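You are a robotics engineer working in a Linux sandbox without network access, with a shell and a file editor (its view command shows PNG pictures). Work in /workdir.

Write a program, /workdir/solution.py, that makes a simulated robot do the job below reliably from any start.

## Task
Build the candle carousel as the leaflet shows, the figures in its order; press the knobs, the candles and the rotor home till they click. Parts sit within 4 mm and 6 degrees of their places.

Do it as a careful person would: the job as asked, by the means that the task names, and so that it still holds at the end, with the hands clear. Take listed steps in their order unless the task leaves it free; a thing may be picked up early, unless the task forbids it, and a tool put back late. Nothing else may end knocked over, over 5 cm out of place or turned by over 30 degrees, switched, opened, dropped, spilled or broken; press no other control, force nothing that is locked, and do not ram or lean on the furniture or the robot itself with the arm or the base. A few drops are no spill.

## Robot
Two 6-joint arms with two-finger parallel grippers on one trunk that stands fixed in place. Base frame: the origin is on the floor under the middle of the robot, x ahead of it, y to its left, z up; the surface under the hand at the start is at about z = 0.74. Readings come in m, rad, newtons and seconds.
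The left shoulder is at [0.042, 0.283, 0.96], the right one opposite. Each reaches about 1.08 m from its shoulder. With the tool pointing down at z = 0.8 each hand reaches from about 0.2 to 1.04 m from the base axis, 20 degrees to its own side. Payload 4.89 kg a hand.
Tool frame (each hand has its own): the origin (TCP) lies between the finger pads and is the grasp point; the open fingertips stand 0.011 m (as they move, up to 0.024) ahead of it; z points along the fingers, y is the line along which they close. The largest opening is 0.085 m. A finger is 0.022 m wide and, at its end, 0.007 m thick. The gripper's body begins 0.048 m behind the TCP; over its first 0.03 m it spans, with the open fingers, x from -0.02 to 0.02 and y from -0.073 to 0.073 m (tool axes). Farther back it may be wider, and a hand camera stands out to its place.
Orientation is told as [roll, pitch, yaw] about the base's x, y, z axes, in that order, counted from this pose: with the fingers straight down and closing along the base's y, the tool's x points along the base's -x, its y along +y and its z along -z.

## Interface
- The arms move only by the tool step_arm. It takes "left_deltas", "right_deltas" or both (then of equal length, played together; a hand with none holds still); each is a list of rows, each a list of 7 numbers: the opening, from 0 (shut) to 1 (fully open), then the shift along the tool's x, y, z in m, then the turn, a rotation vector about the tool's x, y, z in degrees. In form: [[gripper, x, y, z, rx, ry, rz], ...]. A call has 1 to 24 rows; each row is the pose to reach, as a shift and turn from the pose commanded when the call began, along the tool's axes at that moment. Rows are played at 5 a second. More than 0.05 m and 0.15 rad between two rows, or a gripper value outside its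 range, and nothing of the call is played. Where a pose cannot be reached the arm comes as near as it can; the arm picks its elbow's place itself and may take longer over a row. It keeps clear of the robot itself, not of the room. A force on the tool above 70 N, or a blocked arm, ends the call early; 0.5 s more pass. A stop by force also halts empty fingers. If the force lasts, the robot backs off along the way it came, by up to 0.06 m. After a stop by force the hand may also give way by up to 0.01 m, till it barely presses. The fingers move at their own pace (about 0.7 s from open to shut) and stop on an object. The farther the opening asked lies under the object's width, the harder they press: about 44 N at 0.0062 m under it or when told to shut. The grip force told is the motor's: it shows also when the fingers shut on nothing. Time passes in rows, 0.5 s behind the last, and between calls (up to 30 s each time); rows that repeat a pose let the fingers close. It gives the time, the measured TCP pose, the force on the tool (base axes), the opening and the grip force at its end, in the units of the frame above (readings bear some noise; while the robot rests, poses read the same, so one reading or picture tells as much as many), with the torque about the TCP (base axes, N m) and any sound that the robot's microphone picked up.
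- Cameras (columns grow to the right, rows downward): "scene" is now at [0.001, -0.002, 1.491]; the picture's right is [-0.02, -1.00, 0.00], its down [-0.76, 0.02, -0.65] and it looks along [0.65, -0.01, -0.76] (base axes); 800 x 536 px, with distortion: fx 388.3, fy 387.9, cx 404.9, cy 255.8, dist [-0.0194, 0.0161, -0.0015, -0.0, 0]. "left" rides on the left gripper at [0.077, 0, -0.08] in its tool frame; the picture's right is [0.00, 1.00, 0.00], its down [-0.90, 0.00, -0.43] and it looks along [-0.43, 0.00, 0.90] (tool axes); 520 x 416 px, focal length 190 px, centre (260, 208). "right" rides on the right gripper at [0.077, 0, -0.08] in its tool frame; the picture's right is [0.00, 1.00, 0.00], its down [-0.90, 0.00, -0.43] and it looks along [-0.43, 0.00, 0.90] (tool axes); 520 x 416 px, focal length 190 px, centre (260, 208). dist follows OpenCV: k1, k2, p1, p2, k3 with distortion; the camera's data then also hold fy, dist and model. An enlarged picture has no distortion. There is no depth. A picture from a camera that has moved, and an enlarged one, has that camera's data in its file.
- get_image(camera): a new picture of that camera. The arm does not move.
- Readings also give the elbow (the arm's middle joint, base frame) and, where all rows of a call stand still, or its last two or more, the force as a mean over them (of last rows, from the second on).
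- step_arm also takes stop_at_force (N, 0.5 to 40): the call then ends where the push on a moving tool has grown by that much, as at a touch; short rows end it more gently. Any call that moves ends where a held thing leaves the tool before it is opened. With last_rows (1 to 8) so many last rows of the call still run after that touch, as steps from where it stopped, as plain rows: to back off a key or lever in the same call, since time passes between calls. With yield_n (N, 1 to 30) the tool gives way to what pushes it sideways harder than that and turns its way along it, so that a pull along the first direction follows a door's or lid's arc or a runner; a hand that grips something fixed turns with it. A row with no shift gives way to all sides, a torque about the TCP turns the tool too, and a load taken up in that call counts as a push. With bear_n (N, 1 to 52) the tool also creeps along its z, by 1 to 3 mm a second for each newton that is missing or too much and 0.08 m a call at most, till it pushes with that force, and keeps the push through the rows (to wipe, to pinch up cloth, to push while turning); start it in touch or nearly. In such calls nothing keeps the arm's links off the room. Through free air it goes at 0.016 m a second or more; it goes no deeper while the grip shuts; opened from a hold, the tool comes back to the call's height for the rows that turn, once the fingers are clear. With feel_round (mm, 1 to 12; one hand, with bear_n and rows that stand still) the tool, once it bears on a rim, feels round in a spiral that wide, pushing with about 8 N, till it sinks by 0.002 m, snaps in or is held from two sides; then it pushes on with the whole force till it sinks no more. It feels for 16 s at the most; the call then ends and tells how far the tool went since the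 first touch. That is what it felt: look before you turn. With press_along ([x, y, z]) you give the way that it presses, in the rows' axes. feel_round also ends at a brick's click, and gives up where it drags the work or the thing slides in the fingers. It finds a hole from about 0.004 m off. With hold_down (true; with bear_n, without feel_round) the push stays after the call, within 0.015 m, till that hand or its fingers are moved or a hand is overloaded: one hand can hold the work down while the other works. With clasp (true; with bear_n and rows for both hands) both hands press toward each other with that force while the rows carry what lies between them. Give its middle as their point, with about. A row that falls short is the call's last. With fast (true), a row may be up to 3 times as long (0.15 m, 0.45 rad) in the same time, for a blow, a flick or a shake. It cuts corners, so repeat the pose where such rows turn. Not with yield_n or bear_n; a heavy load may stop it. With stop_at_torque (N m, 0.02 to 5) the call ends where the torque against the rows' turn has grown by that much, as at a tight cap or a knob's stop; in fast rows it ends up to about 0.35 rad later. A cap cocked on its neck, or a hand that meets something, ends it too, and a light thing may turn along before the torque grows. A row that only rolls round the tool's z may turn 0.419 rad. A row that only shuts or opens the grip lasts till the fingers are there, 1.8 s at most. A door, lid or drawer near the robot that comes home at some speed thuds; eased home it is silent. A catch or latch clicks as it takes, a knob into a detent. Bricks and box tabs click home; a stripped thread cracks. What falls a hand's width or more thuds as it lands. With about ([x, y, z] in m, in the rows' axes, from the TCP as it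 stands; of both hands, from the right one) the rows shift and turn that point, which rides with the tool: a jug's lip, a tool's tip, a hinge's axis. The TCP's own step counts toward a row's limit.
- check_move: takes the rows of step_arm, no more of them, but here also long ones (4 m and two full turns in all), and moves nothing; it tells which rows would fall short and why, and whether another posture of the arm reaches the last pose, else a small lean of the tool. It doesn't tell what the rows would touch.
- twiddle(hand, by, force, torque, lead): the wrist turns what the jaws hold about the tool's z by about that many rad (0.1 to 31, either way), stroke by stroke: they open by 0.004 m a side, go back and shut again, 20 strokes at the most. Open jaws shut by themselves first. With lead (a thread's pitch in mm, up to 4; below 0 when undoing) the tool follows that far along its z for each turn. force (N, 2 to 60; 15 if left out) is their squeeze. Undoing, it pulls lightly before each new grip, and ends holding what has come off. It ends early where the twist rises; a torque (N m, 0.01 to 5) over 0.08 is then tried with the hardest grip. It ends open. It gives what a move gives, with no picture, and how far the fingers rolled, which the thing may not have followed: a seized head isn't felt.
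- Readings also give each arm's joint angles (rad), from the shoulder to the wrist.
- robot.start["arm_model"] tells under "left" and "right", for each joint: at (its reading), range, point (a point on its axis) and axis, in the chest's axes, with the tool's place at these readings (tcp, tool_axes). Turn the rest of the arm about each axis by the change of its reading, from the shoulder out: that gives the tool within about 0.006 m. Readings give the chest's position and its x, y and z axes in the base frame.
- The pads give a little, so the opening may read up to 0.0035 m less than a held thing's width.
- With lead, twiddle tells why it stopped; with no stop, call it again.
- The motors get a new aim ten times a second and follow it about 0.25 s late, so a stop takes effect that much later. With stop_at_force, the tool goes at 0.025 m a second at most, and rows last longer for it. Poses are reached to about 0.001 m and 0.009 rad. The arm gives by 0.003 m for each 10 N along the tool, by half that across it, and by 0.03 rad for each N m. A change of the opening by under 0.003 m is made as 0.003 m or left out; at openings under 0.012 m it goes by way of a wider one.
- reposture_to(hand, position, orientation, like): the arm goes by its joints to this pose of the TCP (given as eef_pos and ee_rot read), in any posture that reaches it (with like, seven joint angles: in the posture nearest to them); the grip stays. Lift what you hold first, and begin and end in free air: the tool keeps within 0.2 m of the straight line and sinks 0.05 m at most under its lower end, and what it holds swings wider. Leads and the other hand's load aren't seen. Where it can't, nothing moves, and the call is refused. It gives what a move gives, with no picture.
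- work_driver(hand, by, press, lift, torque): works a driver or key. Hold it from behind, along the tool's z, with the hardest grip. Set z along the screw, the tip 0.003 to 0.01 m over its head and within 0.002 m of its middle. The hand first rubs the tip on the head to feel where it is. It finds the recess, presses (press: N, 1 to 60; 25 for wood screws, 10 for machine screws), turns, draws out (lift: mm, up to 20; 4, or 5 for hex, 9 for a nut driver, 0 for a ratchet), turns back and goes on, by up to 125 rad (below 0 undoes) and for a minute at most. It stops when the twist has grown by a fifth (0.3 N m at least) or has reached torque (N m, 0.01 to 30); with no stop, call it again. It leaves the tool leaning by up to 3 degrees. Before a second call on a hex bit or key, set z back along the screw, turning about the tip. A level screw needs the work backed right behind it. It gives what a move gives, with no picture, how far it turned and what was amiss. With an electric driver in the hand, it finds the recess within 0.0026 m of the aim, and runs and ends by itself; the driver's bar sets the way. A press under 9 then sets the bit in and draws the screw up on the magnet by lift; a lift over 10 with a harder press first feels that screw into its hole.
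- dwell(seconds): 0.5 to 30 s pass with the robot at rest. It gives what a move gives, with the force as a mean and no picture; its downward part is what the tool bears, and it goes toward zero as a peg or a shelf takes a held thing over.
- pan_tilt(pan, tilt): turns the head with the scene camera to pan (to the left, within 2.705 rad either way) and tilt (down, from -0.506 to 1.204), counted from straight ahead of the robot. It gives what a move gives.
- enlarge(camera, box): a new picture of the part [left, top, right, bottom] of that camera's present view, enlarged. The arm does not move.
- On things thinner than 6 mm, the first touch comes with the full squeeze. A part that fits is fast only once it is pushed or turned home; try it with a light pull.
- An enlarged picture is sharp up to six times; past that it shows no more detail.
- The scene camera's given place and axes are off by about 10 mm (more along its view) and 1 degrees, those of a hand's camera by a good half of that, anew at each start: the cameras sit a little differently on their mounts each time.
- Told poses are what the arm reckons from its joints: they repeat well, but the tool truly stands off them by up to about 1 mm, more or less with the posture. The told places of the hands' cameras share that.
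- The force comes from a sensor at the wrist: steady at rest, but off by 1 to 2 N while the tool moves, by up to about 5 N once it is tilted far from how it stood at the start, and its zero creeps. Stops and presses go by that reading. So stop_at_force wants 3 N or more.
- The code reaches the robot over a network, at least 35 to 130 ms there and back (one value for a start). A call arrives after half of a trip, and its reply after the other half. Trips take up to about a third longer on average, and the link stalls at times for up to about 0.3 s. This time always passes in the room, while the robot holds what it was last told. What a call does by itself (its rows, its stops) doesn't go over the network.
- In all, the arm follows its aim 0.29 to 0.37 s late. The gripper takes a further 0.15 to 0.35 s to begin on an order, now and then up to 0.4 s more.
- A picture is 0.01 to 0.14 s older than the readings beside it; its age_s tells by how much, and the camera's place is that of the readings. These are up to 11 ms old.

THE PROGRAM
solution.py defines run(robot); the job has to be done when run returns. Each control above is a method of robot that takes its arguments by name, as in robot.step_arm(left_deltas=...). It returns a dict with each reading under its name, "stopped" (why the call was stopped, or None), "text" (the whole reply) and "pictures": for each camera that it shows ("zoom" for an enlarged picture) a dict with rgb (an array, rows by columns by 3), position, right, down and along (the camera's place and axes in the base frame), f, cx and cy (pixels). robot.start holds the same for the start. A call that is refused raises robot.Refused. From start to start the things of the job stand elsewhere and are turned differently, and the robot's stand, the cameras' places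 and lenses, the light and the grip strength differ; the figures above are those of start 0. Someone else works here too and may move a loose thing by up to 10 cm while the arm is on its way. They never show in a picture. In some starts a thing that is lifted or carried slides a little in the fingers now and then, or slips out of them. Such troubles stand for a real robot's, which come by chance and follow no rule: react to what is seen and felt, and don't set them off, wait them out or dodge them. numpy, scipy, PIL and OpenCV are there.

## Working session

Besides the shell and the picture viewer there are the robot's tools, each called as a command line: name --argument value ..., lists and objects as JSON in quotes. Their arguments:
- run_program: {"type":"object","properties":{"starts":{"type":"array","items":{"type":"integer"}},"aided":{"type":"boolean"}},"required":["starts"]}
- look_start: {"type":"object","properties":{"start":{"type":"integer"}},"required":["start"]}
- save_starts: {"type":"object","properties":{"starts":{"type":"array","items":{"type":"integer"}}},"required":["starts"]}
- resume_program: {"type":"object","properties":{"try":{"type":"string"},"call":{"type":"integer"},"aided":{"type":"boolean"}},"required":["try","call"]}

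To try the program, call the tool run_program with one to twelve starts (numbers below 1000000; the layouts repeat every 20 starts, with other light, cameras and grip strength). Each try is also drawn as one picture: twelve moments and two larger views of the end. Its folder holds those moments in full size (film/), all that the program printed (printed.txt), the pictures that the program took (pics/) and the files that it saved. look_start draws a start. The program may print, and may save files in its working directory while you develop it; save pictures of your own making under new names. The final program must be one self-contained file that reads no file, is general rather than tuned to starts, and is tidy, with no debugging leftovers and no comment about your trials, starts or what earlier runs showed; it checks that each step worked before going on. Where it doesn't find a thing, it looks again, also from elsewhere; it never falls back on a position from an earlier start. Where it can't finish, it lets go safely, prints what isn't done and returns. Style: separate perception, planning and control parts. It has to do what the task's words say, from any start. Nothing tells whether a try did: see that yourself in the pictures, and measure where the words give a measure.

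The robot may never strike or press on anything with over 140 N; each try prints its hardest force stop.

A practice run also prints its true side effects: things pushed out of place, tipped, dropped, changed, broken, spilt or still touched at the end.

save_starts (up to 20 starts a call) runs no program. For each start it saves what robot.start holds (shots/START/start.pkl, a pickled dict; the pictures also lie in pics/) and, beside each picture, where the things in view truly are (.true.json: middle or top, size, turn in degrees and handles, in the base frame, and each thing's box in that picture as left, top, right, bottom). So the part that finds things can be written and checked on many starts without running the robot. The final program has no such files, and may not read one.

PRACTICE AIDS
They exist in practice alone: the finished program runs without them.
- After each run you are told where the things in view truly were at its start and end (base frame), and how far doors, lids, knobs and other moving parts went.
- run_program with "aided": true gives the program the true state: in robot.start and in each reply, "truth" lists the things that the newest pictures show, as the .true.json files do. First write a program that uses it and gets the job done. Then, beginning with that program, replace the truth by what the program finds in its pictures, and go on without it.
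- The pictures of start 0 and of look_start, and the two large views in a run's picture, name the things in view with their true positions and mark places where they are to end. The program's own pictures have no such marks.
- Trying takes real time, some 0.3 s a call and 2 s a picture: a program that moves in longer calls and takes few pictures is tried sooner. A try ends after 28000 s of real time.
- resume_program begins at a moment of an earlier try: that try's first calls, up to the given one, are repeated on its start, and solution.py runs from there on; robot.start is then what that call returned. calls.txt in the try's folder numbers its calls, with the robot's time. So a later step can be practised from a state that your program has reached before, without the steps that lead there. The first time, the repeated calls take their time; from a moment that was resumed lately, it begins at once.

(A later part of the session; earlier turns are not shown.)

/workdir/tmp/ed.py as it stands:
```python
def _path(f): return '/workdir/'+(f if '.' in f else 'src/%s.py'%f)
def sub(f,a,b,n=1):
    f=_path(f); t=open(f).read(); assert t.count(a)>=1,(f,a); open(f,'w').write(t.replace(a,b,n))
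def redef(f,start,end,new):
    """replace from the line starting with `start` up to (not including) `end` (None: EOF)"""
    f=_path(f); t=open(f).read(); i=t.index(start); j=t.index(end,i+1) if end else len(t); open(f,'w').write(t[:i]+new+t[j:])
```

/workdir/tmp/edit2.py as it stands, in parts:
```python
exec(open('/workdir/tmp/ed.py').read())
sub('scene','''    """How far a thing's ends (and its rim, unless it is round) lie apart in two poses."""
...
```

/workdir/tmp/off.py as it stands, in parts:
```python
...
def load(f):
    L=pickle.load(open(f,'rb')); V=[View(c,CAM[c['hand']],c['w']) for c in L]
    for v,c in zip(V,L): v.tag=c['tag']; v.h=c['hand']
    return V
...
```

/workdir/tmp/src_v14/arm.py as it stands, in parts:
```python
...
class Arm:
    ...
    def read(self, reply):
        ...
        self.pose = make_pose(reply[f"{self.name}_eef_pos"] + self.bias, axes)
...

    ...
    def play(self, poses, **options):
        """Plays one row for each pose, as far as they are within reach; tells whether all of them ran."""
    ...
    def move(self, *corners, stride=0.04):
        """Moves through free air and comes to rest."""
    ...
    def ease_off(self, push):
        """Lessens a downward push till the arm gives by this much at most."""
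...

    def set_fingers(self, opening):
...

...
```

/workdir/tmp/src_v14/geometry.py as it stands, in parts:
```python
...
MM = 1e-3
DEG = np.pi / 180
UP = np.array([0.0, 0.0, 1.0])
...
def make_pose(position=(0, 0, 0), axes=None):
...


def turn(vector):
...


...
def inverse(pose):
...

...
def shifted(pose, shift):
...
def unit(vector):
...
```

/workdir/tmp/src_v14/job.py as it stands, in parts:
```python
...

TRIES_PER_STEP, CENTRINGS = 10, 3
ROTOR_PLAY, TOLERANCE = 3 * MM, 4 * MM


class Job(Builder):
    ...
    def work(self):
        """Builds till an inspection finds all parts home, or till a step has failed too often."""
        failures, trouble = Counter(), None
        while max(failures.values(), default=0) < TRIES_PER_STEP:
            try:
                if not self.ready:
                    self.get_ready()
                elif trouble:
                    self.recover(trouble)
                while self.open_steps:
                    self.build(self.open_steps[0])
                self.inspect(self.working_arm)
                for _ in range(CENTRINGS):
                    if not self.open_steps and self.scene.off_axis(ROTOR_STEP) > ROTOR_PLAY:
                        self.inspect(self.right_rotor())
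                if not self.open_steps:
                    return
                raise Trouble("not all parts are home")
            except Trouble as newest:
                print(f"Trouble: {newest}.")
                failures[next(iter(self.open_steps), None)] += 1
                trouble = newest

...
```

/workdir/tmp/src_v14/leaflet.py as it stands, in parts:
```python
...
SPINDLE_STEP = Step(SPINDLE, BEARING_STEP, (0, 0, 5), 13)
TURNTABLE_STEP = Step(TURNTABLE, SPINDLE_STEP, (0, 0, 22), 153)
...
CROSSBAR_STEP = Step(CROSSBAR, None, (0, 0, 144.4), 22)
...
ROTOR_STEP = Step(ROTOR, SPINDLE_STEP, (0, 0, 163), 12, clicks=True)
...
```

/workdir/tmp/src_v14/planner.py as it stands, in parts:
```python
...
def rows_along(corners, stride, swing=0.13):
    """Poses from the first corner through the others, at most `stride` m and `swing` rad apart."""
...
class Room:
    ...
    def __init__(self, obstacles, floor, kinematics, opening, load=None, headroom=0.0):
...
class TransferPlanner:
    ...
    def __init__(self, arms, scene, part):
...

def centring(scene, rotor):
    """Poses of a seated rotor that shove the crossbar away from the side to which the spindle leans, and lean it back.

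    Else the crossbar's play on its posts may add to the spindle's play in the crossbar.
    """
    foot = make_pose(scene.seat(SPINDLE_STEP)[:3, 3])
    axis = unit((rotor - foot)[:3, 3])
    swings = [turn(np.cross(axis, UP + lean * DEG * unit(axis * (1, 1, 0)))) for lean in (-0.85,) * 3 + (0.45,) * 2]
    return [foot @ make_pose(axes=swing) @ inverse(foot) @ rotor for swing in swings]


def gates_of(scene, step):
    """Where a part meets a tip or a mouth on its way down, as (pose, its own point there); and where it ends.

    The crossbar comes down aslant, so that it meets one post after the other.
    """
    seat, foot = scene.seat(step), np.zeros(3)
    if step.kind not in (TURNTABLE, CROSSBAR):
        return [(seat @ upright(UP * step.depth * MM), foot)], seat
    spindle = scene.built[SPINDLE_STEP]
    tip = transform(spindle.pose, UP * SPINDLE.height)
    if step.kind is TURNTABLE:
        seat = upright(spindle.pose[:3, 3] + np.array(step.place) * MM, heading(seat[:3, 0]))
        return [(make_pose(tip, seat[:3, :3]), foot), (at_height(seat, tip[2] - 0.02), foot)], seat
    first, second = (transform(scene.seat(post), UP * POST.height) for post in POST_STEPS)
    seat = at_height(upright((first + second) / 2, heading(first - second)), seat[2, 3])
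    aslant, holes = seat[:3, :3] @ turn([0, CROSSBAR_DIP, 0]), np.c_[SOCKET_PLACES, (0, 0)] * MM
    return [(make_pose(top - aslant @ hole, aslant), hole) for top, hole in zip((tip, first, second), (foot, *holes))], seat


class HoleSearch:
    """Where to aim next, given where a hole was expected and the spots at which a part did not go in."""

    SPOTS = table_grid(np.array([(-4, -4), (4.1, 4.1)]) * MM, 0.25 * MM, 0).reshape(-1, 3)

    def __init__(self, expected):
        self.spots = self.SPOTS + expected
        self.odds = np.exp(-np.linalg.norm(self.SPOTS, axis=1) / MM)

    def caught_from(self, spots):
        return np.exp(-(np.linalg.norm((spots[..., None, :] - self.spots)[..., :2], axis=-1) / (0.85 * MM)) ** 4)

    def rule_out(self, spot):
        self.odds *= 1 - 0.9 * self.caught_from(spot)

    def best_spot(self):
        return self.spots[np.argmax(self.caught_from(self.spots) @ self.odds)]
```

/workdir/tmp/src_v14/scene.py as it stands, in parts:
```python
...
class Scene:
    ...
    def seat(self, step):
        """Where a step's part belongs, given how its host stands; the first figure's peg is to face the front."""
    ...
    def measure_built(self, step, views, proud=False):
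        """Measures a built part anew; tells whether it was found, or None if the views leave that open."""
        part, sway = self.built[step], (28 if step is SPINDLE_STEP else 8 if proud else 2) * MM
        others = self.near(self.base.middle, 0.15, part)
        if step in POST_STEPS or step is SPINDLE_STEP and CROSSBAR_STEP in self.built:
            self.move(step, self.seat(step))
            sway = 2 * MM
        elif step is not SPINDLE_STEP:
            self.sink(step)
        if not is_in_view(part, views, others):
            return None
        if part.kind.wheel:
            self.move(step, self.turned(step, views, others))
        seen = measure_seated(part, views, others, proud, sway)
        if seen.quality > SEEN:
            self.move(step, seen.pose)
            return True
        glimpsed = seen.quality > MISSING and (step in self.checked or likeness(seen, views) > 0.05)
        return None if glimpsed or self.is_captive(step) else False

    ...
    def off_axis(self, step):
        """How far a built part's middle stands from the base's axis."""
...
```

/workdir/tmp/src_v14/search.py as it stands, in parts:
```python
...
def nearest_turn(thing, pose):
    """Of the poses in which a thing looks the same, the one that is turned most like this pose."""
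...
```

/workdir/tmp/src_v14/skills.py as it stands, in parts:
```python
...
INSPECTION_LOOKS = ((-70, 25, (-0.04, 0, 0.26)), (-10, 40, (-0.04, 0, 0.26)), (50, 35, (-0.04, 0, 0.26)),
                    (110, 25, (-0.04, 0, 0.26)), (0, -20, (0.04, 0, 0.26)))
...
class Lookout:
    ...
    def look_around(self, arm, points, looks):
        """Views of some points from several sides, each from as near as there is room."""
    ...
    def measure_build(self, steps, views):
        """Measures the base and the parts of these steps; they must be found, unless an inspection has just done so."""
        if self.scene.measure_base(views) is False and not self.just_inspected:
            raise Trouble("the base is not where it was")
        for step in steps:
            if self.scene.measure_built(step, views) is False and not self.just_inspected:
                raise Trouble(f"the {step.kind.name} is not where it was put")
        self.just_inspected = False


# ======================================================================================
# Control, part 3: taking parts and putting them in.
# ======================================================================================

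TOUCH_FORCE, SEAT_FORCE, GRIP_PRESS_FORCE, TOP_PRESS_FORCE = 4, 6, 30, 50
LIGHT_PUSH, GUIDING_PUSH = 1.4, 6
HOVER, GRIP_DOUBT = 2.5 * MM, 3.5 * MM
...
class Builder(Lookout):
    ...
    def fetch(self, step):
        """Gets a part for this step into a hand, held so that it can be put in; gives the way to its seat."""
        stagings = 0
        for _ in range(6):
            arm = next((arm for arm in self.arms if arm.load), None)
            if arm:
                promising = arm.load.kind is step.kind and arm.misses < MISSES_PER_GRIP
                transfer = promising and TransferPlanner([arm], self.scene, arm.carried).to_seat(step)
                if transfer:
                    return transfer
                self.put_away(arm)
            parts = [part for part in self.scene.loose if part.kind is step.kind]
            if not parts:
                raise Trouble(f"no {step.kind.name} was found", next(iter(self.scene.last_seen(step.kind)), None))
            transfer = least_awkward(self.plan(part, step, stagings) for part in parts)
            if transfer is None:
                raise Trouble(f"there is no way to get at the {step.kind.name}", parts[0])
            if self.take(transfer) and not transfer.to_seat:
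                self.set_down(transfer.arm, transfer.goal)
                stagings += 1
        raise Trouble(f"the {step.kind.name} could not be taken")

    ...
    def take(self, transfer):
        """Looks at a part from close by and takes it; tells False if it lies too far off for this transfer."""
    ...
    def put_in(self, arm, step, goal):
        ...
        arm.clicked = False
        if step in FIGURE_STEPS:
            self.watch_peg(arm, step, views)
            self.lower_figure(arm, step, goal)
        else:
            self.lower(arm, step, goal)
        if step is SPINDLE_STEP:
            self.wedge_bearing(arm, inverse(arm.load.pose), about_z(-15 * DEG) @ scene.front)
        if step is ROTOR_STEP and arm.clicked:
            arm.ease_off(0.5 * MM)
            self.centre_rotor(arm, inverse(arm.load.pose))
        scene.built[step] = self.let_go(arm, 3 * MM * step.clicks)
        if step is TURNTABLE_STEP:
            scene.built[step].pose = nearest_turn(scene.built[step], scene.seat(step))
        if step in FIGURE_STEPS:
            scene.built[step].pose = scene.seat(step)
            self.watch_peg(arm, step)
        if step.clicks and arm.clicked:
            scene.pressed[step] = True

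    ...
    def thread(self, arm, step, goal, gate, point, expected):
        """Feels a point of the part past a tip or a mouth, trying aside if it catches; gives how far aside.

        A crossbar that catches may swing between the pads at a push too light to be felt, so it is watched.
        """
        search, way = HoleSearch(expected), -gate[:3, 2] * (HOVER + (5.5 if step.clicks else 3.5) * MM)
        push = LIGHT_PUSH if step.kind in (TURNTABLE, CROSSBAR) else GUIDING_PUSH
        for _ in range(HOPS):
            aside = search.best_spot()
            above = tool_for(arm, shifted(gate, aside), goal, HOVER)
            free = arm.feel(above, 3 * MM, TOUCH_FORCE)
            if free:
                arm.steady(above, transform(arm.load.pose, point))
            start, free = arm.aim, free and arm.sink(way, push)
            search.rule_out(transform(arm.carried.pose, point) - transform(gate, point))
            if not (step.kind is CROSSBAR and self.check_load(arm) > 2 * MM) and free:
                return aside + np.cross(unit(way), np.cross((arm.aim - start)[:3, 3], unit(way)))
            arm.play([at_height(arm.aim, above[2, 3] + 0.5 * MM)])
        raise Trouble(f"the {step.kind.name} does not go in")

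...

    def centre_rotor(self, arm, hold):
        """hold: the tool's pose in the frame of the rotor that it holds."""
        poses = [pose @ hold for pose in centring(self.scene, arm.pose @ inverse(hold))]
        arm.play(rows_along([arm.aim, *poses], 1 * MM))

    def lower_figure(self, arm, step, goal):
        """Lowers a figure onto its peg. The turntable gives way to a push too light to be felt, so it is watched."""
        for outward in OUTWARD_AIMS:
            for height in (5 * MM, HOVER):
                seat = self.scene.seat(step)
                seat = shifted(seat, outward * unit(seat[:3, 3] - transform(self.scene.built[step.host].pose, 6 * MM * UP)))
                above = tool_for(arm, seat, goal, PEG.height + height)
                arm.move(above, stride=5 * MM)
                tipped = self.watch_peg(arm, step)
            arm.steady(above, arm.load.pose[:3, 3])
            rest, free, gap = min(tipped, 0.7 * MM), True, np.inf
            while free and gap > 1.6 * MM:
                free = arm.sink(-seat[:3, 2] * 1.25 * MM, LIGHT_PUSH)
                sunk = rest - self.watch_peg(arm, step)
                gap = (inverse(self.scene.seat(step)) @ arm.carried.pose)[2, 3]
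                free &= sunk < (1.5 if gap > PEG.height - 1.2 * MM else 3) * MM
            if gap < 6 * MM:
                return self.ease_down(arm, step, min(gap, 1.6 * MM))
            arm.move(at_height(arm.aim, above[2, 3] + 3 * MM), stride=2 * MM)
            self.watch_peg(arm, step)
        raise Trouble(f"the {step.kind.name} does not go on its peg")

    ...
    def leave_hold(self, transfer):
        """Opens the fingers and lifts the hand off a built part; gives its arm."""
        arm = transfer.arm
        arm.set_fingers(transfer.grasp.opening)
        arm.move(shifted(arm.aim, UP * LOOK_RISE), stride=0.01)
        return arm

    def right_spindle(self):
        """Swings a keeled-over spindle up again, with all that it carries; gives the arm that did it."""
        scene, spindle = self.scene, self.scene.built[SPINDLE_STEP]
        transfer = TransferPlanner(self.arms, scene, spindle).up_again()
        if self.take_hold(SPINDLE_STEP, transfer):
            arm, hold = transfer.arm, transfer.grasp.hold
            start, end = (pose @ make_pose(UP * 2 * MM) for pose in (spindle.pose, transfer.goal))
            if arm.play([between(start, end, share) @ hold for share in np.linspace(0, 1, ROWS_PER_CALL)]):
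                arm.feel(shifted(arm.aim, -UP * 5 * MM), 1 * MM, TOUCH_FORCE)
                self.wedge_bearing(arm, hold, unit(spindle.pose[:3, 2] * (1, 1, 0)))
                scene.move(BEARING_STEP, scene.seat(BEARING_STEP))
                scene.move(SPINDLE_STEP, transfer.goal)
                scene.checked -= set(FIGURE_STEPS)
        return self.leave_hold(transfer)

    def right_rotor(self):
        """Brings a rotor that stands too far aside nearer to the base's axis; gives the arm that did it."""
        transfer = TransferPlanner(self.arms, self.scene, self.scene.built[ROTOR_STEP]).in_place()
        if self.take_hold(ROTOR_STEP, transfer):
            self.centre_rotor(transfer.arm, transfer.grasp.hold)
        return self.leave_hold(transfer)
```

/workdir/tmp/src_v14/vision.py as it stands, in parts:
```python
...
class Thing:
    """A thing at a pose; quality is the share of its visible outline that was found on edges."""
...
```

```bash
cd /workdir; cat > tmp/p1.py <<'EOF'
exec(open('/workdir/tmp/ed.py').read())
redef('planner','def centring(','def gates_of(','''def centring(scene, rotor):
    """Poses of a seated rotor that lift the spindle a little and set it down leaning the other way.

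    Else the crossbar's play on its posts may add to the spindle's play in the crossbar.
    """
    foot, hole = (scene.seat(step)[:3, 3] for step in (SPINDLE_STEP, CROSSBAR_STEP))
    axis = unit(rotor[:3, 3] - foot)
    swing = turn(np.cross(axis, UP - 0.9 * DEG * unit(axis * (1, 1, 0))))
    swung = make_pose(hole, swing) @ make_pose(-foot - axis * (hole - foot)[2]) @ rotor
    return [shifted(pose, UP * lift * MM) for pose, lift in ((rotor, 2), (swung, 2), (swung, 2), (swung, -0.3))]


''')
sub('planner','''    """Where to aim next, given where a hole was expected and the spots at which a part did not go in."""
''','''    """Where to aim next, given where a hole was expected, within what doubt, and where a part did not go in."""
''')
sub('planner','''    def __init__(self, expected):
        self.spots = self.SPOTS + expected
        self.odds = np.exp(-np.linalg.norm(self.SPOTS, axis=1) / MM)''','''    def __init__(self, expected, doubt):
        self.spots = self.SPOTS + expected
        self.odds = np.exp(-np.linalg.norm(self.SPOTS, axis=1) / doubt)''')
sub('skills','''        search, way = HoleSearch(expected), -gate[:3, 2] * (HOVER + (5.5 if step.clicks else 3.5) * MM)
''','''        search = HoleSearch(expected, (1 + 2 * arm.misses) * MM)
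        way = -gate[:3, 2] * (HOVER + (5.5 if step.clicks else 3.5) * MM)
''')
sub('skills','''        if step is ROTOR_STEP and arm.clicked:
            arm.ease_off(0.5 * MM)
            self.centre_rotor(arm, inverse(arm.load.pose))
''','')
sub('skills','''        if step is TURNTABLE_STEP:
            scene.built[step].pose = nearest_turn(scene.built[step], scene.seat(step))
''','''        if step is TURNTABLE_STEP:
            scene.built[step].pose = nearest_turn(scene.built[step], scene.seat(step))
        if step is CROSSBAR_STEP:
            scene.move(SPINDLE_STEP, scene.seat(SPINDLE_STEP))
''')
redef('skills','    def centre_rotor(','    def lower_figure(','')
sub('skills','''            self.centre_rotor(transfer.arm, transfer.grasp.hold)
''','''            arm, hold = transfer.arm, transfer.grasp.hold
            poses = [pose @ hold for pose in centring(self.scene, arm.pose @ inverse(hold))]
            arm.play(rows_along([arm.aim, *poses], 1 * MM))
''')
sub('skills','''            if self.take(transfer) and not transfer.to_seat:
''','''            if step is ROTOR_STEP and transfer.to_seat:
                self.find_tip(transfer.arm)
            if self.take(transfer) and not transfer.to_seat:
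''')
sub('skills','''        self.just_inspected = False


# ====''','''        self.just_inspected = False

    def find_tip(self, arm):
        """Measures how the spindle leans; this has to be done ahead, for the rotor in the hand will hide it."""
        self.measure_build([SPINDLE_STEP], self.look_around(arm, self.scene.build_cloud, INSPECTION_LOOKS))


# ====''')
sub('scene','''            self.move(step, self.seat(step))
            sway = 2 * MM
''','''            part, sway = Thing(part.kind, self.seat(step)), 2 * MM
''')
sub('skills','''        arm = transfer.arm
        arm.set_fingers(transfer.grasp.opening)
''','''        arm, arm.target = transfer.arm, None
        arm.set_fingers(transfer.grasp.opening)
''')
EOF
python tmp/p1.py; grep -n "arm, arm.target = transfer" -B2 -A3 src/skills.py; python - <<'EOF'
class A: pass
t=A(); t.arm=A()
def f(transfer):
    arm, arm.target = transfer.arm, None
    return arm
print(f(t).target)
EOF
sed -n 486,553p src/planner.py
```

```text
462-    def leave_hold(self, transfer):
463-        """Opens the fingers and lifts the hand off a built part; gives its arm."""
464:        arm, arm.target = transfer.arm, None
465-        arm.set_fingers(transfer.grasp.opening)
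466-        arm.move(shifted(arm.aim, UP * LOOK_RISE), stride=0.01)
467-        return arm
None
        kind, grip = self.part.kind, GRIPS[self.part.kind]
        tool = goal @ lying_pose(kind) @ grip.tool_pose(70 if stays_lying(self.part) else 45)
        return min(self.crowding(arm, shifted(tool, UP * 5 * MM), grip.width * MM + GRASP_PLAY) for arm in self.arms)

    def up_again(self):
        """A transfer that takes a keeled-over spindle by its top and swings it up till it leans as it does at rest."""
        pose = self.part.pose
        swing = turn(unit(np.cross(pose[:3, 2], UP)) * (lean_of(pose) - RESTING_LEAN))
        goal = make_pose(transform(self.scene.seat(BEARING_STEP), np.array(SPINDLE_STEP.place) * MM), swing @ pose[:3, :3])
        grasps = [grasp for grasp in standing_grasps(GRIPS[SPINDLE]) if abs((pose @ grasp.pick)[2, 1]) < 0.1]
        return self.best(grasps, lambda grasp: [goal], LOOK_RISE)

    def in_place(self):
        """A transfer that takes hold of the part and leaves it where it is."""
        return self.best(grasps_of(self.part), lambda grasp: [self.part.pose], LOOK_RISE)

    def onto_top(self):
        """An arm, and the pose in which its shut fingertips rest on the part's top; or None."""
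        top = transform(self.part.pose, UP * (self.part.kind.height + finger_reach(0)))
        options = itertools.product(self.arms, (make_pose(top, tool_axes(yaw)) for yaw in SPINS))
        costs = [(self.crowding(arm, tool, 0) + arm.effort, arm, tool) for arm, tool in options]
        for cost, arm, tool in sorted(costs, key=lambda option: option[0]):
            if cost < np.inf and self.room(arm, 0).route(arm.aim, shifted(tool, UP * 0.02)):
                return arm, tool
        return None


def least_awkward(transfers):
    """The first of these transfers that is not awkward, else the least awkward one; or None."""
    awkward = []
    for transfer in filter(None, transfers):
        if transfer.cost < AWKWARD:
            return transfer
        awkward.append(transfer)
    return min(awkward, key=lambda transfer: transfer.cost, default=None)


def rise_for(step):
    """How high over its seat a part is brought for a look."""
    return step.depth * MM + 0.04


def shows_the_peg(grasp):
    """Whether the hand's tilt lets its camera watch the peg under a figure that is held like this."""
    return -32 * DEG < np.arctan2(-grasp.hold[2, 0], -grasp.hold[2, 2]) < 47 * DEG


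def stays_lying(part):
    """Whether a part is laid, not stood, on the table: it would not stand, or is handier as it lies."""
    return part.kind in (SPINDLE, POST) or part.kind is KNOB and lies(part.pose)


# ======================================================================================
# Planning, part 4: the way down onto a seat.
# ======================================================================================

CROSSBAR_DIP = 2.5 * DEG
RESTING_LEAN = 4.5 * DEG


def tipping(scene, figures):
    """The swing about the spindle's foot that takes the turntable to where the weight of these figures will tip it."""
    turntable, foot = scene.built[TURNTABLE_STEP].pose, make_pose(scene.built[SPINDLE_STEP].pose[:3, 3])
    heavy_side = turntable[:3, :2] @ sum(np.array(step.place[:2]) for step in figures)
    if np.linalg.norm(heavy_side) < 1:
        return np.eye(4)
    axis = unit(UP + np.tan(RESTING_LEAN) * unit(heavy_side * (1, 1, 0)))
    return foot @ make_pose(axes=turn(np.cross(turntable[:3, 2], axis))) @ inverse(foot)
```

```bash
cd /workdir; python - <<'EOF'
exec(open('/workdir/tmp/ed.py').read())
sub('skills','''        arm, arm.target = transfer.arm, None
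        arm.set_fingers(transfer.grasp.opening)
''','''        arm = transfer.arm
        arm.target = None
        arm.set_fingers(transfer.grasp.opening)
''')
EOF
./mk "DEV['keys']=('Trouble','Error','NOT','END','TOP','WANTED','Not done','OFF AXIS','AFTER ALL'); DEV['maxrec']=14; DEV['off_extra']=0.003; DEV['only']=[0,1,2,3,4,5,6,7,8,9,10,15]"
```

```text
3220 lines
```

run_program --starts '[88,86,76,78]'

```text
start 88: the program ran to its end; ended at 1224 s after 800 calls; force stops 0; side effects: none; picture: runs/046_start88/film.png
truly, at the start (base frame, m): carousel base middle [0.585, -0.07, 0.756], turned 90.0 degrees; spindle bearing middle [0.683, 0.102, 0.749], turned 135.0 degrees; carousel spindle middle [0.465, 0.17, 0.832], turned -88.0 degrees; carousel turntable middle [0.848, -0.163, 0.752], turned -61.0 degrees; wooden fir middle [0.589, 0.249, 0.766], turned 102.0 degrees; wooden snowman middle [0.711, 0.178, 0.763], turned -55.0 degrees; wooden gnome middle [0.355, 0.226, 0.766], turned 54.0 degrees; carousel post middle [0.468, 0.101, 0.819], turned -88.0 degrees; carousel post middle [0.462, 0.239, 0.819], turned -88.0 degrees; carousel crossbar middle [0.436, -0.029, 0.745], turned 101.0 degrees; post knob middle [0.74, -0.14, 0.749], turned -142.0 degrees; post knob middle [0.796, -0.02, 0.749], turned -124.0 degrees; carousel rotor middle [0.601, -0.298, 0.761], turned 179.0 degrees; carousel candle middle [0.52, 0.103, 0.778], turned -88.0 degrees; carousel candle middle [0.518, 0.149, 0.778], turned -88.0 degrees; carousel candle middle [0.516, 0.195, 0.778], turned -88.0 degrees
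truly, at the end (base frame, m): carousel base middle [0.585, -0.07, 0.756], turned 90.0 degrees; spindle bearing middle [0.585, -0.069, 0.767], turned 130.0 degrees; carousel spindle middle [0.586, -0.071, 0.85], turned -91.0 degrees; carousel turntable middle [0.585, -0.07, 0.796], turned -102.0 degrees; wooden fir middle [0.595, -0.104, 0.816], turned 68.0 degrees; wooden snowman middle [0.609, -0.044, 0.814], turned -179.0 degrees; wooden gnome middle [0.55, -0.063, 0.818], turned 137.0 degrees; carousel post middle [0.585, -0.144, 0.832], turned -90.0 degrees; carousel post middle [0.585, 0.004, 0.832], turned -91.0 degrees; carousel crossbar middle [0.585, -0.071, 0.888], turned 90.0 degrees; post knob middle [0.586, -0.144, 0.906], turned -61.0 degrees; post knob middle [0.585, 0.003, 0.906], turned 27.0 degrees; carousel rotor middle [0.588, -0.073, 0.947], turned -180.0 degrees; carousel candle middle [0.52, 0.103, 0.778], turned -88.0 degrees; carousel candle middle [0.518, 0.149, 0.778], turned -88.0 degrees; carousel candle middle [0.516, 0.195, 0.778], turned -88.0 degrees
Trouble: the snowman slipped out of the fingers.
Trouble: the knob is not home.
[672]   TOP PRESS knob True
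[739]   OFF AXIS 3.1 [-2.2  2.2] bar [-0.6  0.1]
[759]   OFF AXIS 3.9 [-2.9 -2.6] bar [-0.6 -0.3]
[779]   OFF AXIS 1.5 [0.  1.5] bar [-0.6 -0.4]
[800]   OFF AXIS 3.9 [-3.  -2.6] bar [-0.5 -0.5]
Not done: centring the rotor.
END t=1224 open []

real 1336 s, cpu 135, calls 800, pics 308

start 86: the program ran to its end; ended at 974 s after 694 calls; force stops 0; side effects: none; picture: runs/046_start86/film.png
truly, at the start (base frame, m): carousel base middle [0.495, -0.097, 0.756], turned 1.0 degrees; spindle bearing middle [0.674, -0.152, 0.749], turned -130.0 degrees; carousel spindle middle [0.774, -0.296, 0.832], turned 96.0 degrees; carousel turntable middle [0.52, 0.137, 0.752], turned -52.0 degrees; wooden fir middle [0.635, -0.205, 0.766], turned 148.0 degrees; wooden snowman middle [0.853, -0.379, 0.763], turned 61.0 degrees; wooden gnome middle [0.931, -0.341, 0.766], turned -23.0 degrees; carousel post middle [0.766, -0.227, 0.819], turned 96.0 degrees; carousel post middle [0.781, -0.365, 0.819], turned 96.0 degrees; carousel crossbar middle [0.715, -0.054, 0.745], turned 5.0 degrees; post knob middle [0.626, -0.304, 0.749], turned 21.0 degrees; post knob middle [0.717, -0.165, 0.749], turned 109.0 degrees; carousel rotor middle [0.759, 0.093, 0.761], turned 90.0 degrees; carousel candle middle [0.715, -0.233, 0.778], turned 96.0 degrees; carousel candle middle [0.72, -0.279, 0.778], turned 96.0 degrees; carousel candle middle [0.725, -0.324, 0.778], turned 96.0 degrees
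truly, at the end (base frame, m): carousel base middle [0.495, -0.097, 0.756], turned 1.0 degrees; spindle bearing middle [0.495, -0.097, 0.767], turned -125.0 degrees; carousel spindle middle [0.496, -0.098, 0.85], turned 89.0 degrees; carousel turntable middle [0.496, -0.097, 0.796], turned -101.0 degrees; wooden fir middle [0.508, -0.131, 0.816], turned 179.0 degrees; wooden snowman middle [0.52, -0.069, 0.815], turned -178.0 degrees; wooden gnome middle [0.46, -0.09, 0.817], turned -126.0 degrees; carousel post middle [0.421, -0.098, 0.832], turned 91.0 degrees; carousel post middle [0.569, -0.096, 0.832], turned 91.0 degrees; carousel crossbar middle [0.495, -0.097, 0.888], turned 1.0 degrees; post knob middle [0.421, -0.098, 0.906], turned -59.0 degrees; post knob middle [0.57, -0.096, 0.906], turned -60.0 degrees; carousel rotor middle [0.497, -0.099, 0.947], turned 91.0 degrees; carousel candle middle [0.715, -0.233, 0.778], turned 96.0 degrees; carousel candle middle [0.72, -0.279, 0.778], turned 96.0 degrees; carousel candle middle [0.725, -0.324, 0.778], turned 96.0 degrees
[627]   OFF AXIS 2.0 [1.  1.8] bar [0.3 0.1]
[649]   OFF AXIS 2.4 [-0.8 -2.2] bar [ 0.3 -0.2]
[670]   OFF AXIS 2.1 [-0.4  2. ] bar [0.4 0.5]
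[694]   OFF AXIS 3.3 [ 2.4 -2.2] bar [ 0.5 -0. ]
Not done: centring the rotor.
END t=974 open []

real 1101 s, cpu 112, calls 694, pics 271

start 76: the program ran to its end; ended at 1113 s after 747 calls; force stops 0; side effects: none; picture: runs/046_start76/film.png
truly, at the start (base frame, m): carousel base middle [0.629, -0.038, 0.756], turned -4.0 degrees; spindle bearing middle [0.847, -0.389, 0.749], turned 171.0 degrees; carousel spindle middle [0.738, -0.258, 0.832], turned 103.0 degrees; carousel turntable middle [0.449, 0.181, 0.752], turned 43.0 degrees; wooden fir middle [0.449, -0.292, 0.766], turned -22.0 degrees; wooden snowman middle [0.594, -0.27, 0.763], turned 47.0 degrees; wooden gnome middle [0.436, -0.125, 0.766], turned 104.0 degrees; carousel post middle [0.722, -0.191, 0.819], turned 103.0 degrees; carousel post middle [0.754, -0.326, 0.819], turned 103.0 degrees; carousel crossbar middle [0.784, -0.049, 0.745], turned 92.0 degrees; post knob middle [0.5, -0.294, 0.749], turned -117.0 degrees; post knob middle [0.484, -0.079, 0.749], turned -33.0 degrees; carousel rotor middle [0.65, 0.191, 0.761], turned 121.0 degrees; carousel candle middle [0.672, -0.203, 0.778], turned 103.0 degrees; carousel candle middle [0.682, -0.248, 0.778], turned 103.0 degrees; carousel candle middle [0.693, -0.293, 0.778], turned 103.0 degrees
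truly, at the end (base frame, m): carousel base middle [0.629, -0.038, 0.756], turned -4.0 degrees; carousel spindle middle [0.629, -0.038, 0.85], turned 102.0 degrees; carousel turntable middle [0.628, -0.038, 0.796], turned 28.0 degrees; wooden fir middle [0.645, -0.071, 0.817], turned -9.0 degrees; wooden snowman middle [0.648, -0.008, 0.814], turned 14.0 degrees; wooden gnome middle [0.592, -0.037, 0.817], turned 100.0 degrees; carousel post middle [0.555, -0.034, 0.832], turned 101.0 degrees; carousel post middle [0.703, -0.043, 0.832], turned 101.0 degrees; carousel crossbar middle [0.628, -0.038, 0.888], turned -4.0 degrees; post knob middle [0.703, -0.043, 0.906], turned -49.0 degrees; post knob middle [0.555, -0.034, 0.906], turned 85.0 degrees; carousel rotor middle [0.63, -0.038, 0.947], turned 131.0 degrees; carousel candle middle [0.672, -0.203, 0.778], turned 103.0 degrees; carousel candle middle [0.682, -0.248, 0.778], turned 103.0 degrees; carousel candle middle [0.693, -0.293, 0.778], turned 103.0 degrees; carousel candle middle [0.703, -0.337, 0.778], turned 103.0 degrees
Trouble: the turntable slid in the fingers.
Trouble: the turntable does not go down.
[685]   OFF AXIS 2.2 [-2.1  0.4] bar [-0.4 -0.2]
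[705]   OFF AXIS 1.7 [1.6 0.6] bar [-0.4 -0.2]
[725]   OFF AXIS 2.4 [-2.3  0.6] bar [-0.5 -0. ]
[747]   OFF AXIS 1.4 [1.4 0.1] bar [-0.5 -0.2]
Not done: centring the rotor.
END t=1113 open []

real 1296 s, cpu 116, calls 747, pics 284

start 78: the program ran to its end; ended at 1213 s after 815 calls; force stops 0; side effects: none; picture: runs/046_start78/film.png
truly, at the start (base frame, m): carousel base middle [0.604, 0.074, 0.756], turned -90.0 degrees; spindle bearing middle [0.581, -0.173, 0.749], turned -145.0 degrees; carousel spindle middle [0.763, -0.162, 0.832], turned 79.0 degrees; carousel turntable middle [0.502, 0.283, 0.752], turned -96.0 degrees; wooden fir middle [0.392, -0.002, 0.766], turned 161.0 degrees; wooden snowman middle [0.487, -0.179, 0.763], turned -154.0 degrees; wooden gnome middle [0.517, -0.058, 0.766], turned 78.0 degrees; carousel post middle [0.776, -0.094, 0.819], turned 79.0 degrees; carousel post middle [0.75, -0.23, 0.819], turned 79.0 degrees; carousel crossbar middle [0.767, 0.097, 0.745], turned -90.0 degrees; post knob middle [0.434, -0.245, 0.749], turned -174.0 degrees; post knob middle [0.462, 0.034, 0.749], turned -148.0 degrees; carousel rotor middle [0.689, 0.297, 0.761], turned 76.0 degrees; carousel candle middle [0.725, -0.084, 0.778], turned 79.0 degrees; carousel candle middle [0.716, -0.129, 0.778], turned 79.0 degrees; carousel candle middle [0.707, -0.174, 0.778], turned 79.0 degrees
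truly, at the end (base frame, m): carousel base middle [0.604, 0.074, 0.756], turned -90.0 degrees; carousel spindle middle [0.604, 0.073, 0.85], turned 73.0 degrees; carousel turntable middle [0.605, 0.074, 0.796], turned 155.0 degrees; wooden fir middle [0.626, 0.044, 0.817], turned 55.0 degrees; wooden snowman middle [0.62, 0.107, 0.815], turned -155.0 degrees; wooden gnome middle [0.568, 0.07, 0.816], turned 75.0 degrees; carousel post middle [0.604, 0.0, 0.832], turned 75.0 degrees; carousel post middle [0.604, 0.148, 0.832], turned 75.0 degrees; carousel crossbar middle [0.604, 0.073, 0.888], turned -90.0 degrees; post knob middle [0.604, 0.0, 0.906], turned -45.0 degrees; post knob middle [0.604, 0.148, 0.906], turned 47.0 degrees; carousel rotor middle [0.602, 0.071, 0.947], turned 90.0 degrees; carousel candle middle [0.725, -0.084, 0.778], turned 79.0 degrees; carousel candle middle [0.716, -0.129, 0.778], turned 79.0 degrees; carousel candle middle [0.707, -0.174, 0.778], turned 79.0 degrees; carousel candle middle [0.698, -0.22, 0.778], turned 79.0 degrees
Trouble: the bearing has been moved.
Trouble: the spindle slid in the fingers.
Trouble: the spindle slid in the fingers.
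Trouble: the spindle slid in the fingers.
[755]   OFF AXIS 3.4 [ 2.  -2.7] bar [ 0.  -0.7]
[774]   OFF AXIS 2.7 [-2.5  1. ] bar [-0.5 -0.7]
[793]   OFF AXIS 3.7 [ 1.6 -3.3] bar [-0.1 -1.2]
[815]   OFF AXIS 2.6 [-2.3  1.2] bar [-0.2 -0.6]
Not done: centring the rotor.
END t=1213 open []

real 1339 s, cpu 128, calls 815, pics 322
```

```bash
cd /workdir; python - <<'EOF'
exec(open('/workdir/tmp/ed.py').read())
sub('job','''TRIES_PER_STEP, CENTRINGS = 10, 3
ROTOR_PLAY, TOLERANCE = 3 * MM, 4 * MM
''','''TRIES_PER_STEP, TOLERANCE = 10, 4 * MM

# How far off the base's axis the rotor may stand without being set right, try by try.
ROTOR_PLAYS = np.array([3, 3, 3.4, 3.4, 3.7, 3.7]) * MM
''')
sub('job','''                for _ in range(CENTRINGS):
                    if not self.open_steps and self.scene.off_axis(ROTOR_STEP) > ROTOR_PLAY:
''','''                for play in ROTOR_PLAYS:
                    if not self.open_steps and self.scene.off_axis(ROTOR_STEP) > play:
''')
EOF
for s in 88 86 76 78; do echo == $s; awk '/plan rotor/{f=1} f' runs/046_start$s/full.txt | grep "sink\|spindle" | head -8 | cut -c1-150; done; awk '/STEP 2 turnt/{f=1} /STEP 3 gnome/{f=0} f' runs/046_start76/full.txt | cut -c1-170 | head -120
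```

```text
== 88
[688]   fit#307 measure_seated spindle q0.91 [-0.4  0.3 -0.   0.7 -0.3 -0. ]
[704]   fit#314 measure_seated spindle q0.82 [-0.1 -0.  -0.   0.6 -0.3 -0. ]
[714]   sink True F [-1.2  0.1  0. ] part [ -2.7   0.8 193.5]
[739]   fit#320 measure_seated spindle q0.86 [-0.   0.4 -0.   0.4 -0.6 -0. ]
[759]   fit#331 measure_seated spindle q0.91 [-0.   0.1 -0.   0.4  0.4 -0. ]
[779]   fit#342 measure_seated spindle q0.93 [ 0.1  0.3 -0.  -0.3 -0.7 -0. ]
[799]   fit#353 measure_seated spindle q0.89 [ 0.1  0.2 -0.   0.6  0.   0. ]
== 86
[574]   fit#276 measure_seated spindle q0.81 [ 0.9 -0.1  0.  -0.7  0.5 -0. ]
[598]   sink True F [ 0.4  1.  -0.4] part [  1.9   1.8 193.1]
[627]   fit#288 measure_seated spindle q0.74 [ 0.2 -0.   0.  -0.4  0.5 -0. ]
[649]   fit#299 measure_seated spindle q0.87 [ 0.5  0.2  0.   0.4 -0.2  0. ]
[670]   fit#310 measure_seated spindle q0.80 [ 0.4  0.   0.  -0.5 -0.2 -0. ]
[692]   fit#321 measure_seated spindle q0.83 [ 0.3  0.2  0.   0.4  0.9 -0. ]
== 76
[635]   fit#284 measure_seated spindle q0.92 [-0.5  0.   0.  -0.4 -0.6  0. ]
[651]   fit#291 measure_seated spindle q0.94 [-0.2  0.  -0.  -0.3 -0.7  0. ]
[660]   sink True F [0.  0.8 0.6] part [ -2.2   0.9 192.9]
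[685]   fit#297 measure_seated spindle q0.91 [-0.3  0.1  0.  -0.1 -0.8  0. ]
[705]   fit#308 measure_seated spindle q0.87 [-0.5  0.1  0.  -0.   0.  -0. ]
[725]   fit#319 measure_seated spindle q0.86 [-0.2 -0.1  0.  -0.2 -0.8  0. ]
[745]   fit#330 measure_seated spindle q0.90 [-0.6  0.   0.   0.2  0.1 -0. ]
== 78
[705]   fit#332 measure_seated spindle q0.88 [-0.   0.1 -0.  -0.7  0.7 -0. ]
[721]   fit#339 measure_seated spindle q0.45 [ 0.2 -0.   0.  -0.7  0.1  0. ]
[731]   sink True F [ 0.8 -0.4  0.2] part [  2.2  -2.3 193.1]
[755]   fit#345 measure_seated spindle q0.91 [-0.   0.3 -0.  -0.6  0.6 -0. ]
[774]   fit#356 measure_seated spindle q0.97 [-0.1  0.5 -0.   0.6 -0.2  0. ]
[793]   fit#367 measure_seated spindle q0.82 [-0.1  0.2 -0.  -0.7  1.   0. ]
[813]   fit#378 measure_seated spindle q0.97 [-0.1  0.5 -0.   0.4 -0.2  0. ]
[132] STEP 2 turntable 
[132]  plan turntable right pick 119/35/0 place -18/39/-0 cost 1.2 
[136]   fit#23 sharpen turntable q0.81 [-0.3  0.8 -0.4  0.   0.  -0. ]
[136]   fit#24 measure_resting turntable q0.81 [-0.   0.   0.1  0.   0.   0. ]
[139]   fit#25 take turntable q0.91 [ 0.  -0.   0.1  0.   0.  -0.1]
[139]   fit#26 take turntable q0.84 [ 0.  -0.   0.1 -0.   0.  -0. ]
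[141]   fit#27 measure_gripped turntable q0.59 [-0.3  0.4 -0.   0.  -0.   1.7]
[149]   fit#28 sharpen base q0.96 [ 0.1 -0.1  0.1  0.  -0.   0. ]
[149]   fit#29 measure_seated spindle q0.76 [ 0.1 -0.2  0.  -0.1 -0.2 -0. ]
[151]   fit#30 refined turntable q0.21 [-0.   0.   0.   0.   0.   0.1]
[151]   fit#31 refined turntable q0.48 [-4.9  1.1 -4.2 -2.1 -3.7  7.2]
Trouble: the turntable slid in the fingers.
[160]   fit#32 sharpen base q0.95 [-0.1 -0.1 -0.  -0.  -0.  -0. ]
[160]   fit#33 measure_seated spindle q0.95 [-0.2 -0.2 -0.  -0.2  0.2 -0. ]
[160]  recovered; loose:  ['turntable']
[160] STEP 2 turntable 
[167]   fit#34 sharpen base q0.96 [ 0.3  0.1  0.   0.  -0.   0. ]
[167]   fit#35 measure_seated spindle q0.93 [ 0.2  0.3  0.   0.3 -0.2  0. ]
[169]   fit#36 refined turntable q0.80 [ 0.2  0.2  0.   0.2 -0.4 -1.4]
[169]   fit#37 refined turntable q0.78 [-0.3  0.4  0.2  0.2 -0.1 -2.3]
[174]   sink True F [-0.2  0.8  0. ] part [-14.    4.1 194. ]
[181]   sink True F [-0.9  0.8 -0.3] part [  0.1  -0.4 174.6]
[183]   play 43 6 False F [-1.   0.7  0. ] w16.3 err [ 0.7 -0.2 -0. ] part [ 0.5 -0.  62.3]
Trouble: the turntable does not go down.
[193]   fit#38 sharpen base q0.95 [-0.2 -0.1 -0.1  0.  -0.  -0. ]
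[193]   fit#39 measure_seated spindle q0.97 [ 0.  -0.4  0.   1.4  4.4 -0. ]
[193]  recovered; loose:  ['turntable']
[193] STEP 2 turntable 
[195]   fit#40 refined turntable q0.88 [-0.1 -0.1 -0.  -0.1  0.1 -0.4]
[195]   fit#41 refined turntable q0.89 [ 0.  -0.3  0.  -0.2  0.  -0.5]
[198]   play 8 4 False F [0.  0.7 0.1] w16.3 err [-0.1 -0.1  0. ] part [-235.5  123.1    0.9]
[201]  plan turntable right pick 90/42/0 place 72/42/0 cost 0.9 
[205]   fit#42 sharpen turntable q0.85 [ 0.5  1.   0.1  0.  -0.   0.1]
[205]   fit#43 measure_resting turntable q0.87 [-0.  0.  0. -0.  0.  0.]
[208]   fit#44 take turntable q0.88 [ 0.3  0.   0.  -0.   0.  -0.1]
[208]   fit#45 take turntable q0.84 [ 0.1 -0.   0.   0.  -0.   0. ]
[210]   fit#46 measure_gripped turntable q0.86 [-0.   0.1 -0.2 -0.  -0.  -0. ]
[217]   fit#47 sharpen base q0.95 [ 0.1 -0.1 -0.  -0.  -0.   0. ]
[217]   fit#48 measure_seated spindle q0.97 [-0.1  0.2 -0.   0.2  0.1 -0. ]
[219]   fit#49 refined turntable q0.79 [ 0.   0.  -0.  -0.1  0.  -0. ]
[219]   fit#50 refined turntable q0.71 [ 0.1  0.3 -0.2  0.7 -0.2  0.2]
[224]   sink True F [-0.5  0.5 -1.5] part [  0.1   0.  194.6]
[232]   sink True F [-0.8  0.1 -1.2] part [  0.2  -0.4 173.3]
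[234]   play 42 6 True F [-0.1  0.  -1.3] w18.0 err [0.4 0.2 0.3] part [ 0.1  0.3 48.2]
[235]   play 7 6 False F [-0.5  0.4 -0.2] w18.0 err [ 0.5 -0.3  0. ] part [ 0.3 -0.2 45.2]
[244]   fit#51 sharpen base q0.91 [ 0.3  0.  -0.1  0.  -0.  -0. ]
[244]   fit#52 measure_seated spindle q0.94 [-0.1  0.2  0.  -2.4 -3.2  0. ]
[244]   fit#53 measure_seated turntable q0.84 [ 0.1  0.3 -0.1 -0.3 -0.   0.1]
[244]   home turntable [-0.1  0.1 -0.  -0.3 -0.1  0.1]
[244]  built turntable [-0.1  0.1  0. ] lean 4.2
```

```bash
cd /workdir; awk '/STEP 9 knob/{f=1} /STEP 15/{f=0} f' runs/046_start88/full.txt | cut -c1-170 | head -150
```

```text
[568] STEP 9 knob 
[568]  plan knob left pick -130/-20/0 place -135/70/-0 cost 0.9 
[573]   fit#245 sharpen knob q0.93 [-0.6  0.1 -0.1  0.  -0.  -0.2]
[573]   fit#246 sharpen knob q0.46 [  1.5  -1.5   0.1  -0.   -0.  -11.6]
[573]   fit#247 sharpen knob q0.40 [ 0.8 -1.5 -2.4  0.   0.  -0.2]
[573]   fit#248 sharpen knob q0.36 [ 0.1 -1.2 -1.5  0.   0.   3.8]
[573]   fit#249 sharpen knob q0.45 [ 0.2 -0.  -0.3 -0.  -0.  -0.1]
[573]   fit#250 sharpen knob q0.33 [ 0.2 -1.5 -1.  -0.  -0.  -0.7]
[573]   fit#251 sharpen knob q0.38 [-0.4 -1.7 -2.7  0.  -0.  -2.3]
[573]   fit#252 sharpen knob q0.45 [-2.4  1.7  0.3 -0.  -0.   9.9]
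[573]   fit#253 sharpen knob q0.45 [-0.1 -1.  -0.5  0.   0.  -5. ]
[573]   fit#254 sharpen knob q0.33 [ 1.2  0.5  0.5  0.  -0.  -4.7]
[573]   fit#255 sharpen knob q0.33 [ 1.  -1.2 -0.6  0.   0.  -0.8]
[573]   fit#256 sharpen knob q0.31 [-0.6 -0.5  0.6 -0.  -0.   1.9]
[573]   fit#257 sharpen knob q0.27 [ 1.2  0.3 -0.8  0.   0.   2.1]
[573]   fit#258 sharpen knob q0.29 [-0.1  0.1 -1.  -0.   0.  -2.1]
[573]   fit#259 sharpen knob q0.39 [-1.3 -0.1 -0.4  0.  -0.  -1.6]
[573]   fit#260 sharpen knob q0.33 [-0.4 -0.6 -1.2  0.   0.   4.2]
[573]   fit#261 measure_resting knob q0.94 [ 0.  -0.  -0.   0.1 -0.1 -0.1]
[576]   fit#262 take knob q0.96 [-0.5  0.1 -0.2  0.   0.   0.2]
[576]   fit#263 take knob q0.91 [-0.1  0.2  0.4 -0.  -0.   0.1]
[578]   fit#264 measure_gripped knob q0.95 [-0.1 -0.2 -0.   0.  -0.  -0. ]
[585]   fit#265 measure_seated post q0.82 [ 0.   0.4  0.1  0.1 -0.3  0. ]
[587]   fit#266 refined knob q0.94 [ 0.1  0.1  0.2  0.  -0.  -0. ]
[587]   fit#267 refined knob q0.96 [ 0.7  0.7  0.   0.3 -0.3  0. ]
[594]   sink True F [1.8 0.6 5.8] part [ 74.3   0.8 160. ]
[595]   play 2 6 True F [2.5 0.4 5.7] w17.1 err [-0.2  0.1  0.2] part [ 74.4   0.8 157.1]
[596]   play 7 6 False F [2.1 0.5 7.1] w17.1 err [0.1 0.1 0. ] part [ 74.4   0.5 155.6]
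[600]   ! heard: snap
[609]   fit#268 measure_seated post q0.87 [-0.2  0.2 -0.   0.1 -0.1  0. ]
[609]   fit#269 measure_seated knob q0.96 [-0.3 -0.6 -0.1 -0.4 -0.1  0. ]
[609]   home knob [ -0.2   0.4  -0.1   0.7   0.1 134.9]
[609]  built knob [-0.2  0.4  0. ] lean 0.5
[609] STEP 10 knob 
[609]  plan knob right pick 0/10/0 place -60/-80/-0 cost 1.5 
[616]   fit#270 sharpen knob q0.97 [-0.2 -0.2  0.8  0.   0.  -0.3]
[616]   fit#271 sharpen knob q0.36 [-0.1 -0.1  0.4 -0.  -0.  -6.6]
[616]   fit#272 sharpen knob q0.19 [ 1.  -0.9 -1.8  0.  -0.   1.8]
[616]   fit#273 sharpen knob q0.32 [-0.7 -1.3  1.3 -0.   0.   4.4]
[616]   fit#274 sharpen knob q0.35 [-0.4  0.4  1.  -0.  -0.  -2.2]
[616]   fit#275 sharpen knob q0.32 [-0.9  0.6  1.8  0.   0.  -3.1]
[616]   fit#276 sharpen knob q0.21 [ 1.3  0.6 -1.7 -0.  -0.  -1. ]
[616]   fit#277 sharpen knob q0.98 [-0.3  2.9  0.9  0.  -0.  20.7]
[616]   fit#278 sharpen knob q0.56 [ 0.2 -0.3  0.2 -0.  -0.  -0.8]
[616]   fit#279 sharpen knob q0.48 [  1.2  -2.2  -1.1   0.    0.  -14.2]
[616]   fit#280 sharpen knob q0.24 [ 2.1 -0.1 -0.9  0.  -0.  -8.2]
[616]   fit#281 sharpen knob q0.27 [ 0.8  0.1 -1.7 -0.  -0.   8.2]
[616]   fit#282 sharpen knob q0.37 [ 1.8 -0.2 -0.5 -0.   0.   0. ]
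[616]   fit#283 sharpen knob q0.30 [ 1.3 -0.  -0.5  0.   0.  -5.9]
[616]   fit#284 sharpen knob q0.27 [-0.1 -0.1  1.4 -0.  -0.   7.9]
[616]   fit#285 sharpen knob q0.51 [-0.3  3.2  0.7  0.   0.  14.1]
[616]   fit#286 measure_resting knob q0.98 [ 0.   0.  -0.1 -0.   0.2  0. ]
[619]   fit#287 take knob q1.00 [-0.1 -0.1 -0.2 -0.  -0.  -0. ]
[619]   fit#288 take knob q0.99 [-0. -0.  0. -0. -0.  0.]
[621]   fit#289 measure_gripped knob q0.98 [-0.4 -0.3 -0.2 -0.   0.  -0. ]
[628]   fit#290 sharpen base q0.96 [-0.5  0.5 -0.  -0.   0.   0.7]
[630]   fit#291 refined knob q0.95 [-0.   0.  -0.1  0.1  0.  -0. ]
[630]   fit#292 refined knob q0.96 [-0.1  0.2 -0.5 -0.2 -0.1 -0. ]
[636]   sink True F [ 3.1 -0.3  1.1] part [-73.8  -0.1 161.2]
[637]   play 2 6 True F [ 3.  -1.2  1.1] w17.9 err [ 0.2  0.1 -0.1] part [-73.7  -0.2 156.8]
[638]   play 7 6 False F [ 2.8 -1.3  3. ] w17.9 err [0.2 0.  0. ] part [-73.8  -0.3 155.7]
[652]   fit#293 sharpen base q0.97 [ 0.1 -0.2  0.2  0.  -0.  -0.1]
[652]   fit#294 measure_seated post q0.91 [ 0.3 -0.   0.   0.3  0.1  0. ]
Trouble: the knob is not home.
[662]   fit#295 sharpen base q0.90 [-0.4 -0.4  0.7 -0.   0.   0.2]
[662]   fit#296 measure_seated spindle q0.92 [-0.1  0.7 -0.  -0.3 -0.4 -0. ]
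[662]   fit#297 measure_seated turntable q0.90 [-0.5 -0.6 -0.   0.8 -0.3 -0. ]
[662]   fit#298 measure_seated post q0.94 [ 0.2 -0.2 -0.   0.1 -0.1  0. ]
[662]   fit#299 measure_seated post q0.89 [ 0.5  0.1  0.  -0.1  0.  -0. ]
[662]   fit#300 measure_seated crossbar q0.79 [ 0.3  0.2 -0.1  0.3 -2.3  0.1]
[662]   fit#301 measure_seated knob q0.90 [ 0.4  0.1 -0.   0.6 -0.5  0. ]
[662]   fit#302 measure_seated knob q0.90 [ 0.2  0.5  0.2 -0.2 -0.5 -0. ]
[662]   home knob [ 0.1  0.2  0.2 -0.3 -0.3 29.9]
[662]  recovered; loose:  []
[662] STEP 10 knob 
[671]   ! heard: snap
[672]   TOP PRESS knob True
[678]   fit#303 sharpen base q0.92 [-0.3  0.1 -0.5 -0.  -0.  -0. ]
[678]   fit#304 measure_seated post q0.89 [0.5 0.3 0.  0.5 0.2 0. ]
[678]   fit#305 measure_seated knob q0.95 [ 0.1  0.8 -0.7 -0.3  0.2  0. ]
[678]   home knob [ 0.9  0.1 -0.8 -0.  -0.  29.9]
[678]  built knob [0.9 0.1 0. ] lean 0.5
```

```bash
cd /workdir; ./mk "DEV['keys']=('Trouble','Error','NOT','END','TOP','WANTED','Not done','RIGHTED','AFTER ALL'); DEV['maxrec']=14"; rm -rf tmp/src_v15; cp -r src tmp/src_v15; du -sh runs; df -h /workdir | tail -1
```

```text
3222 lines
16G	runs
/dev/vda        252G   17G   65G  21% /
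```

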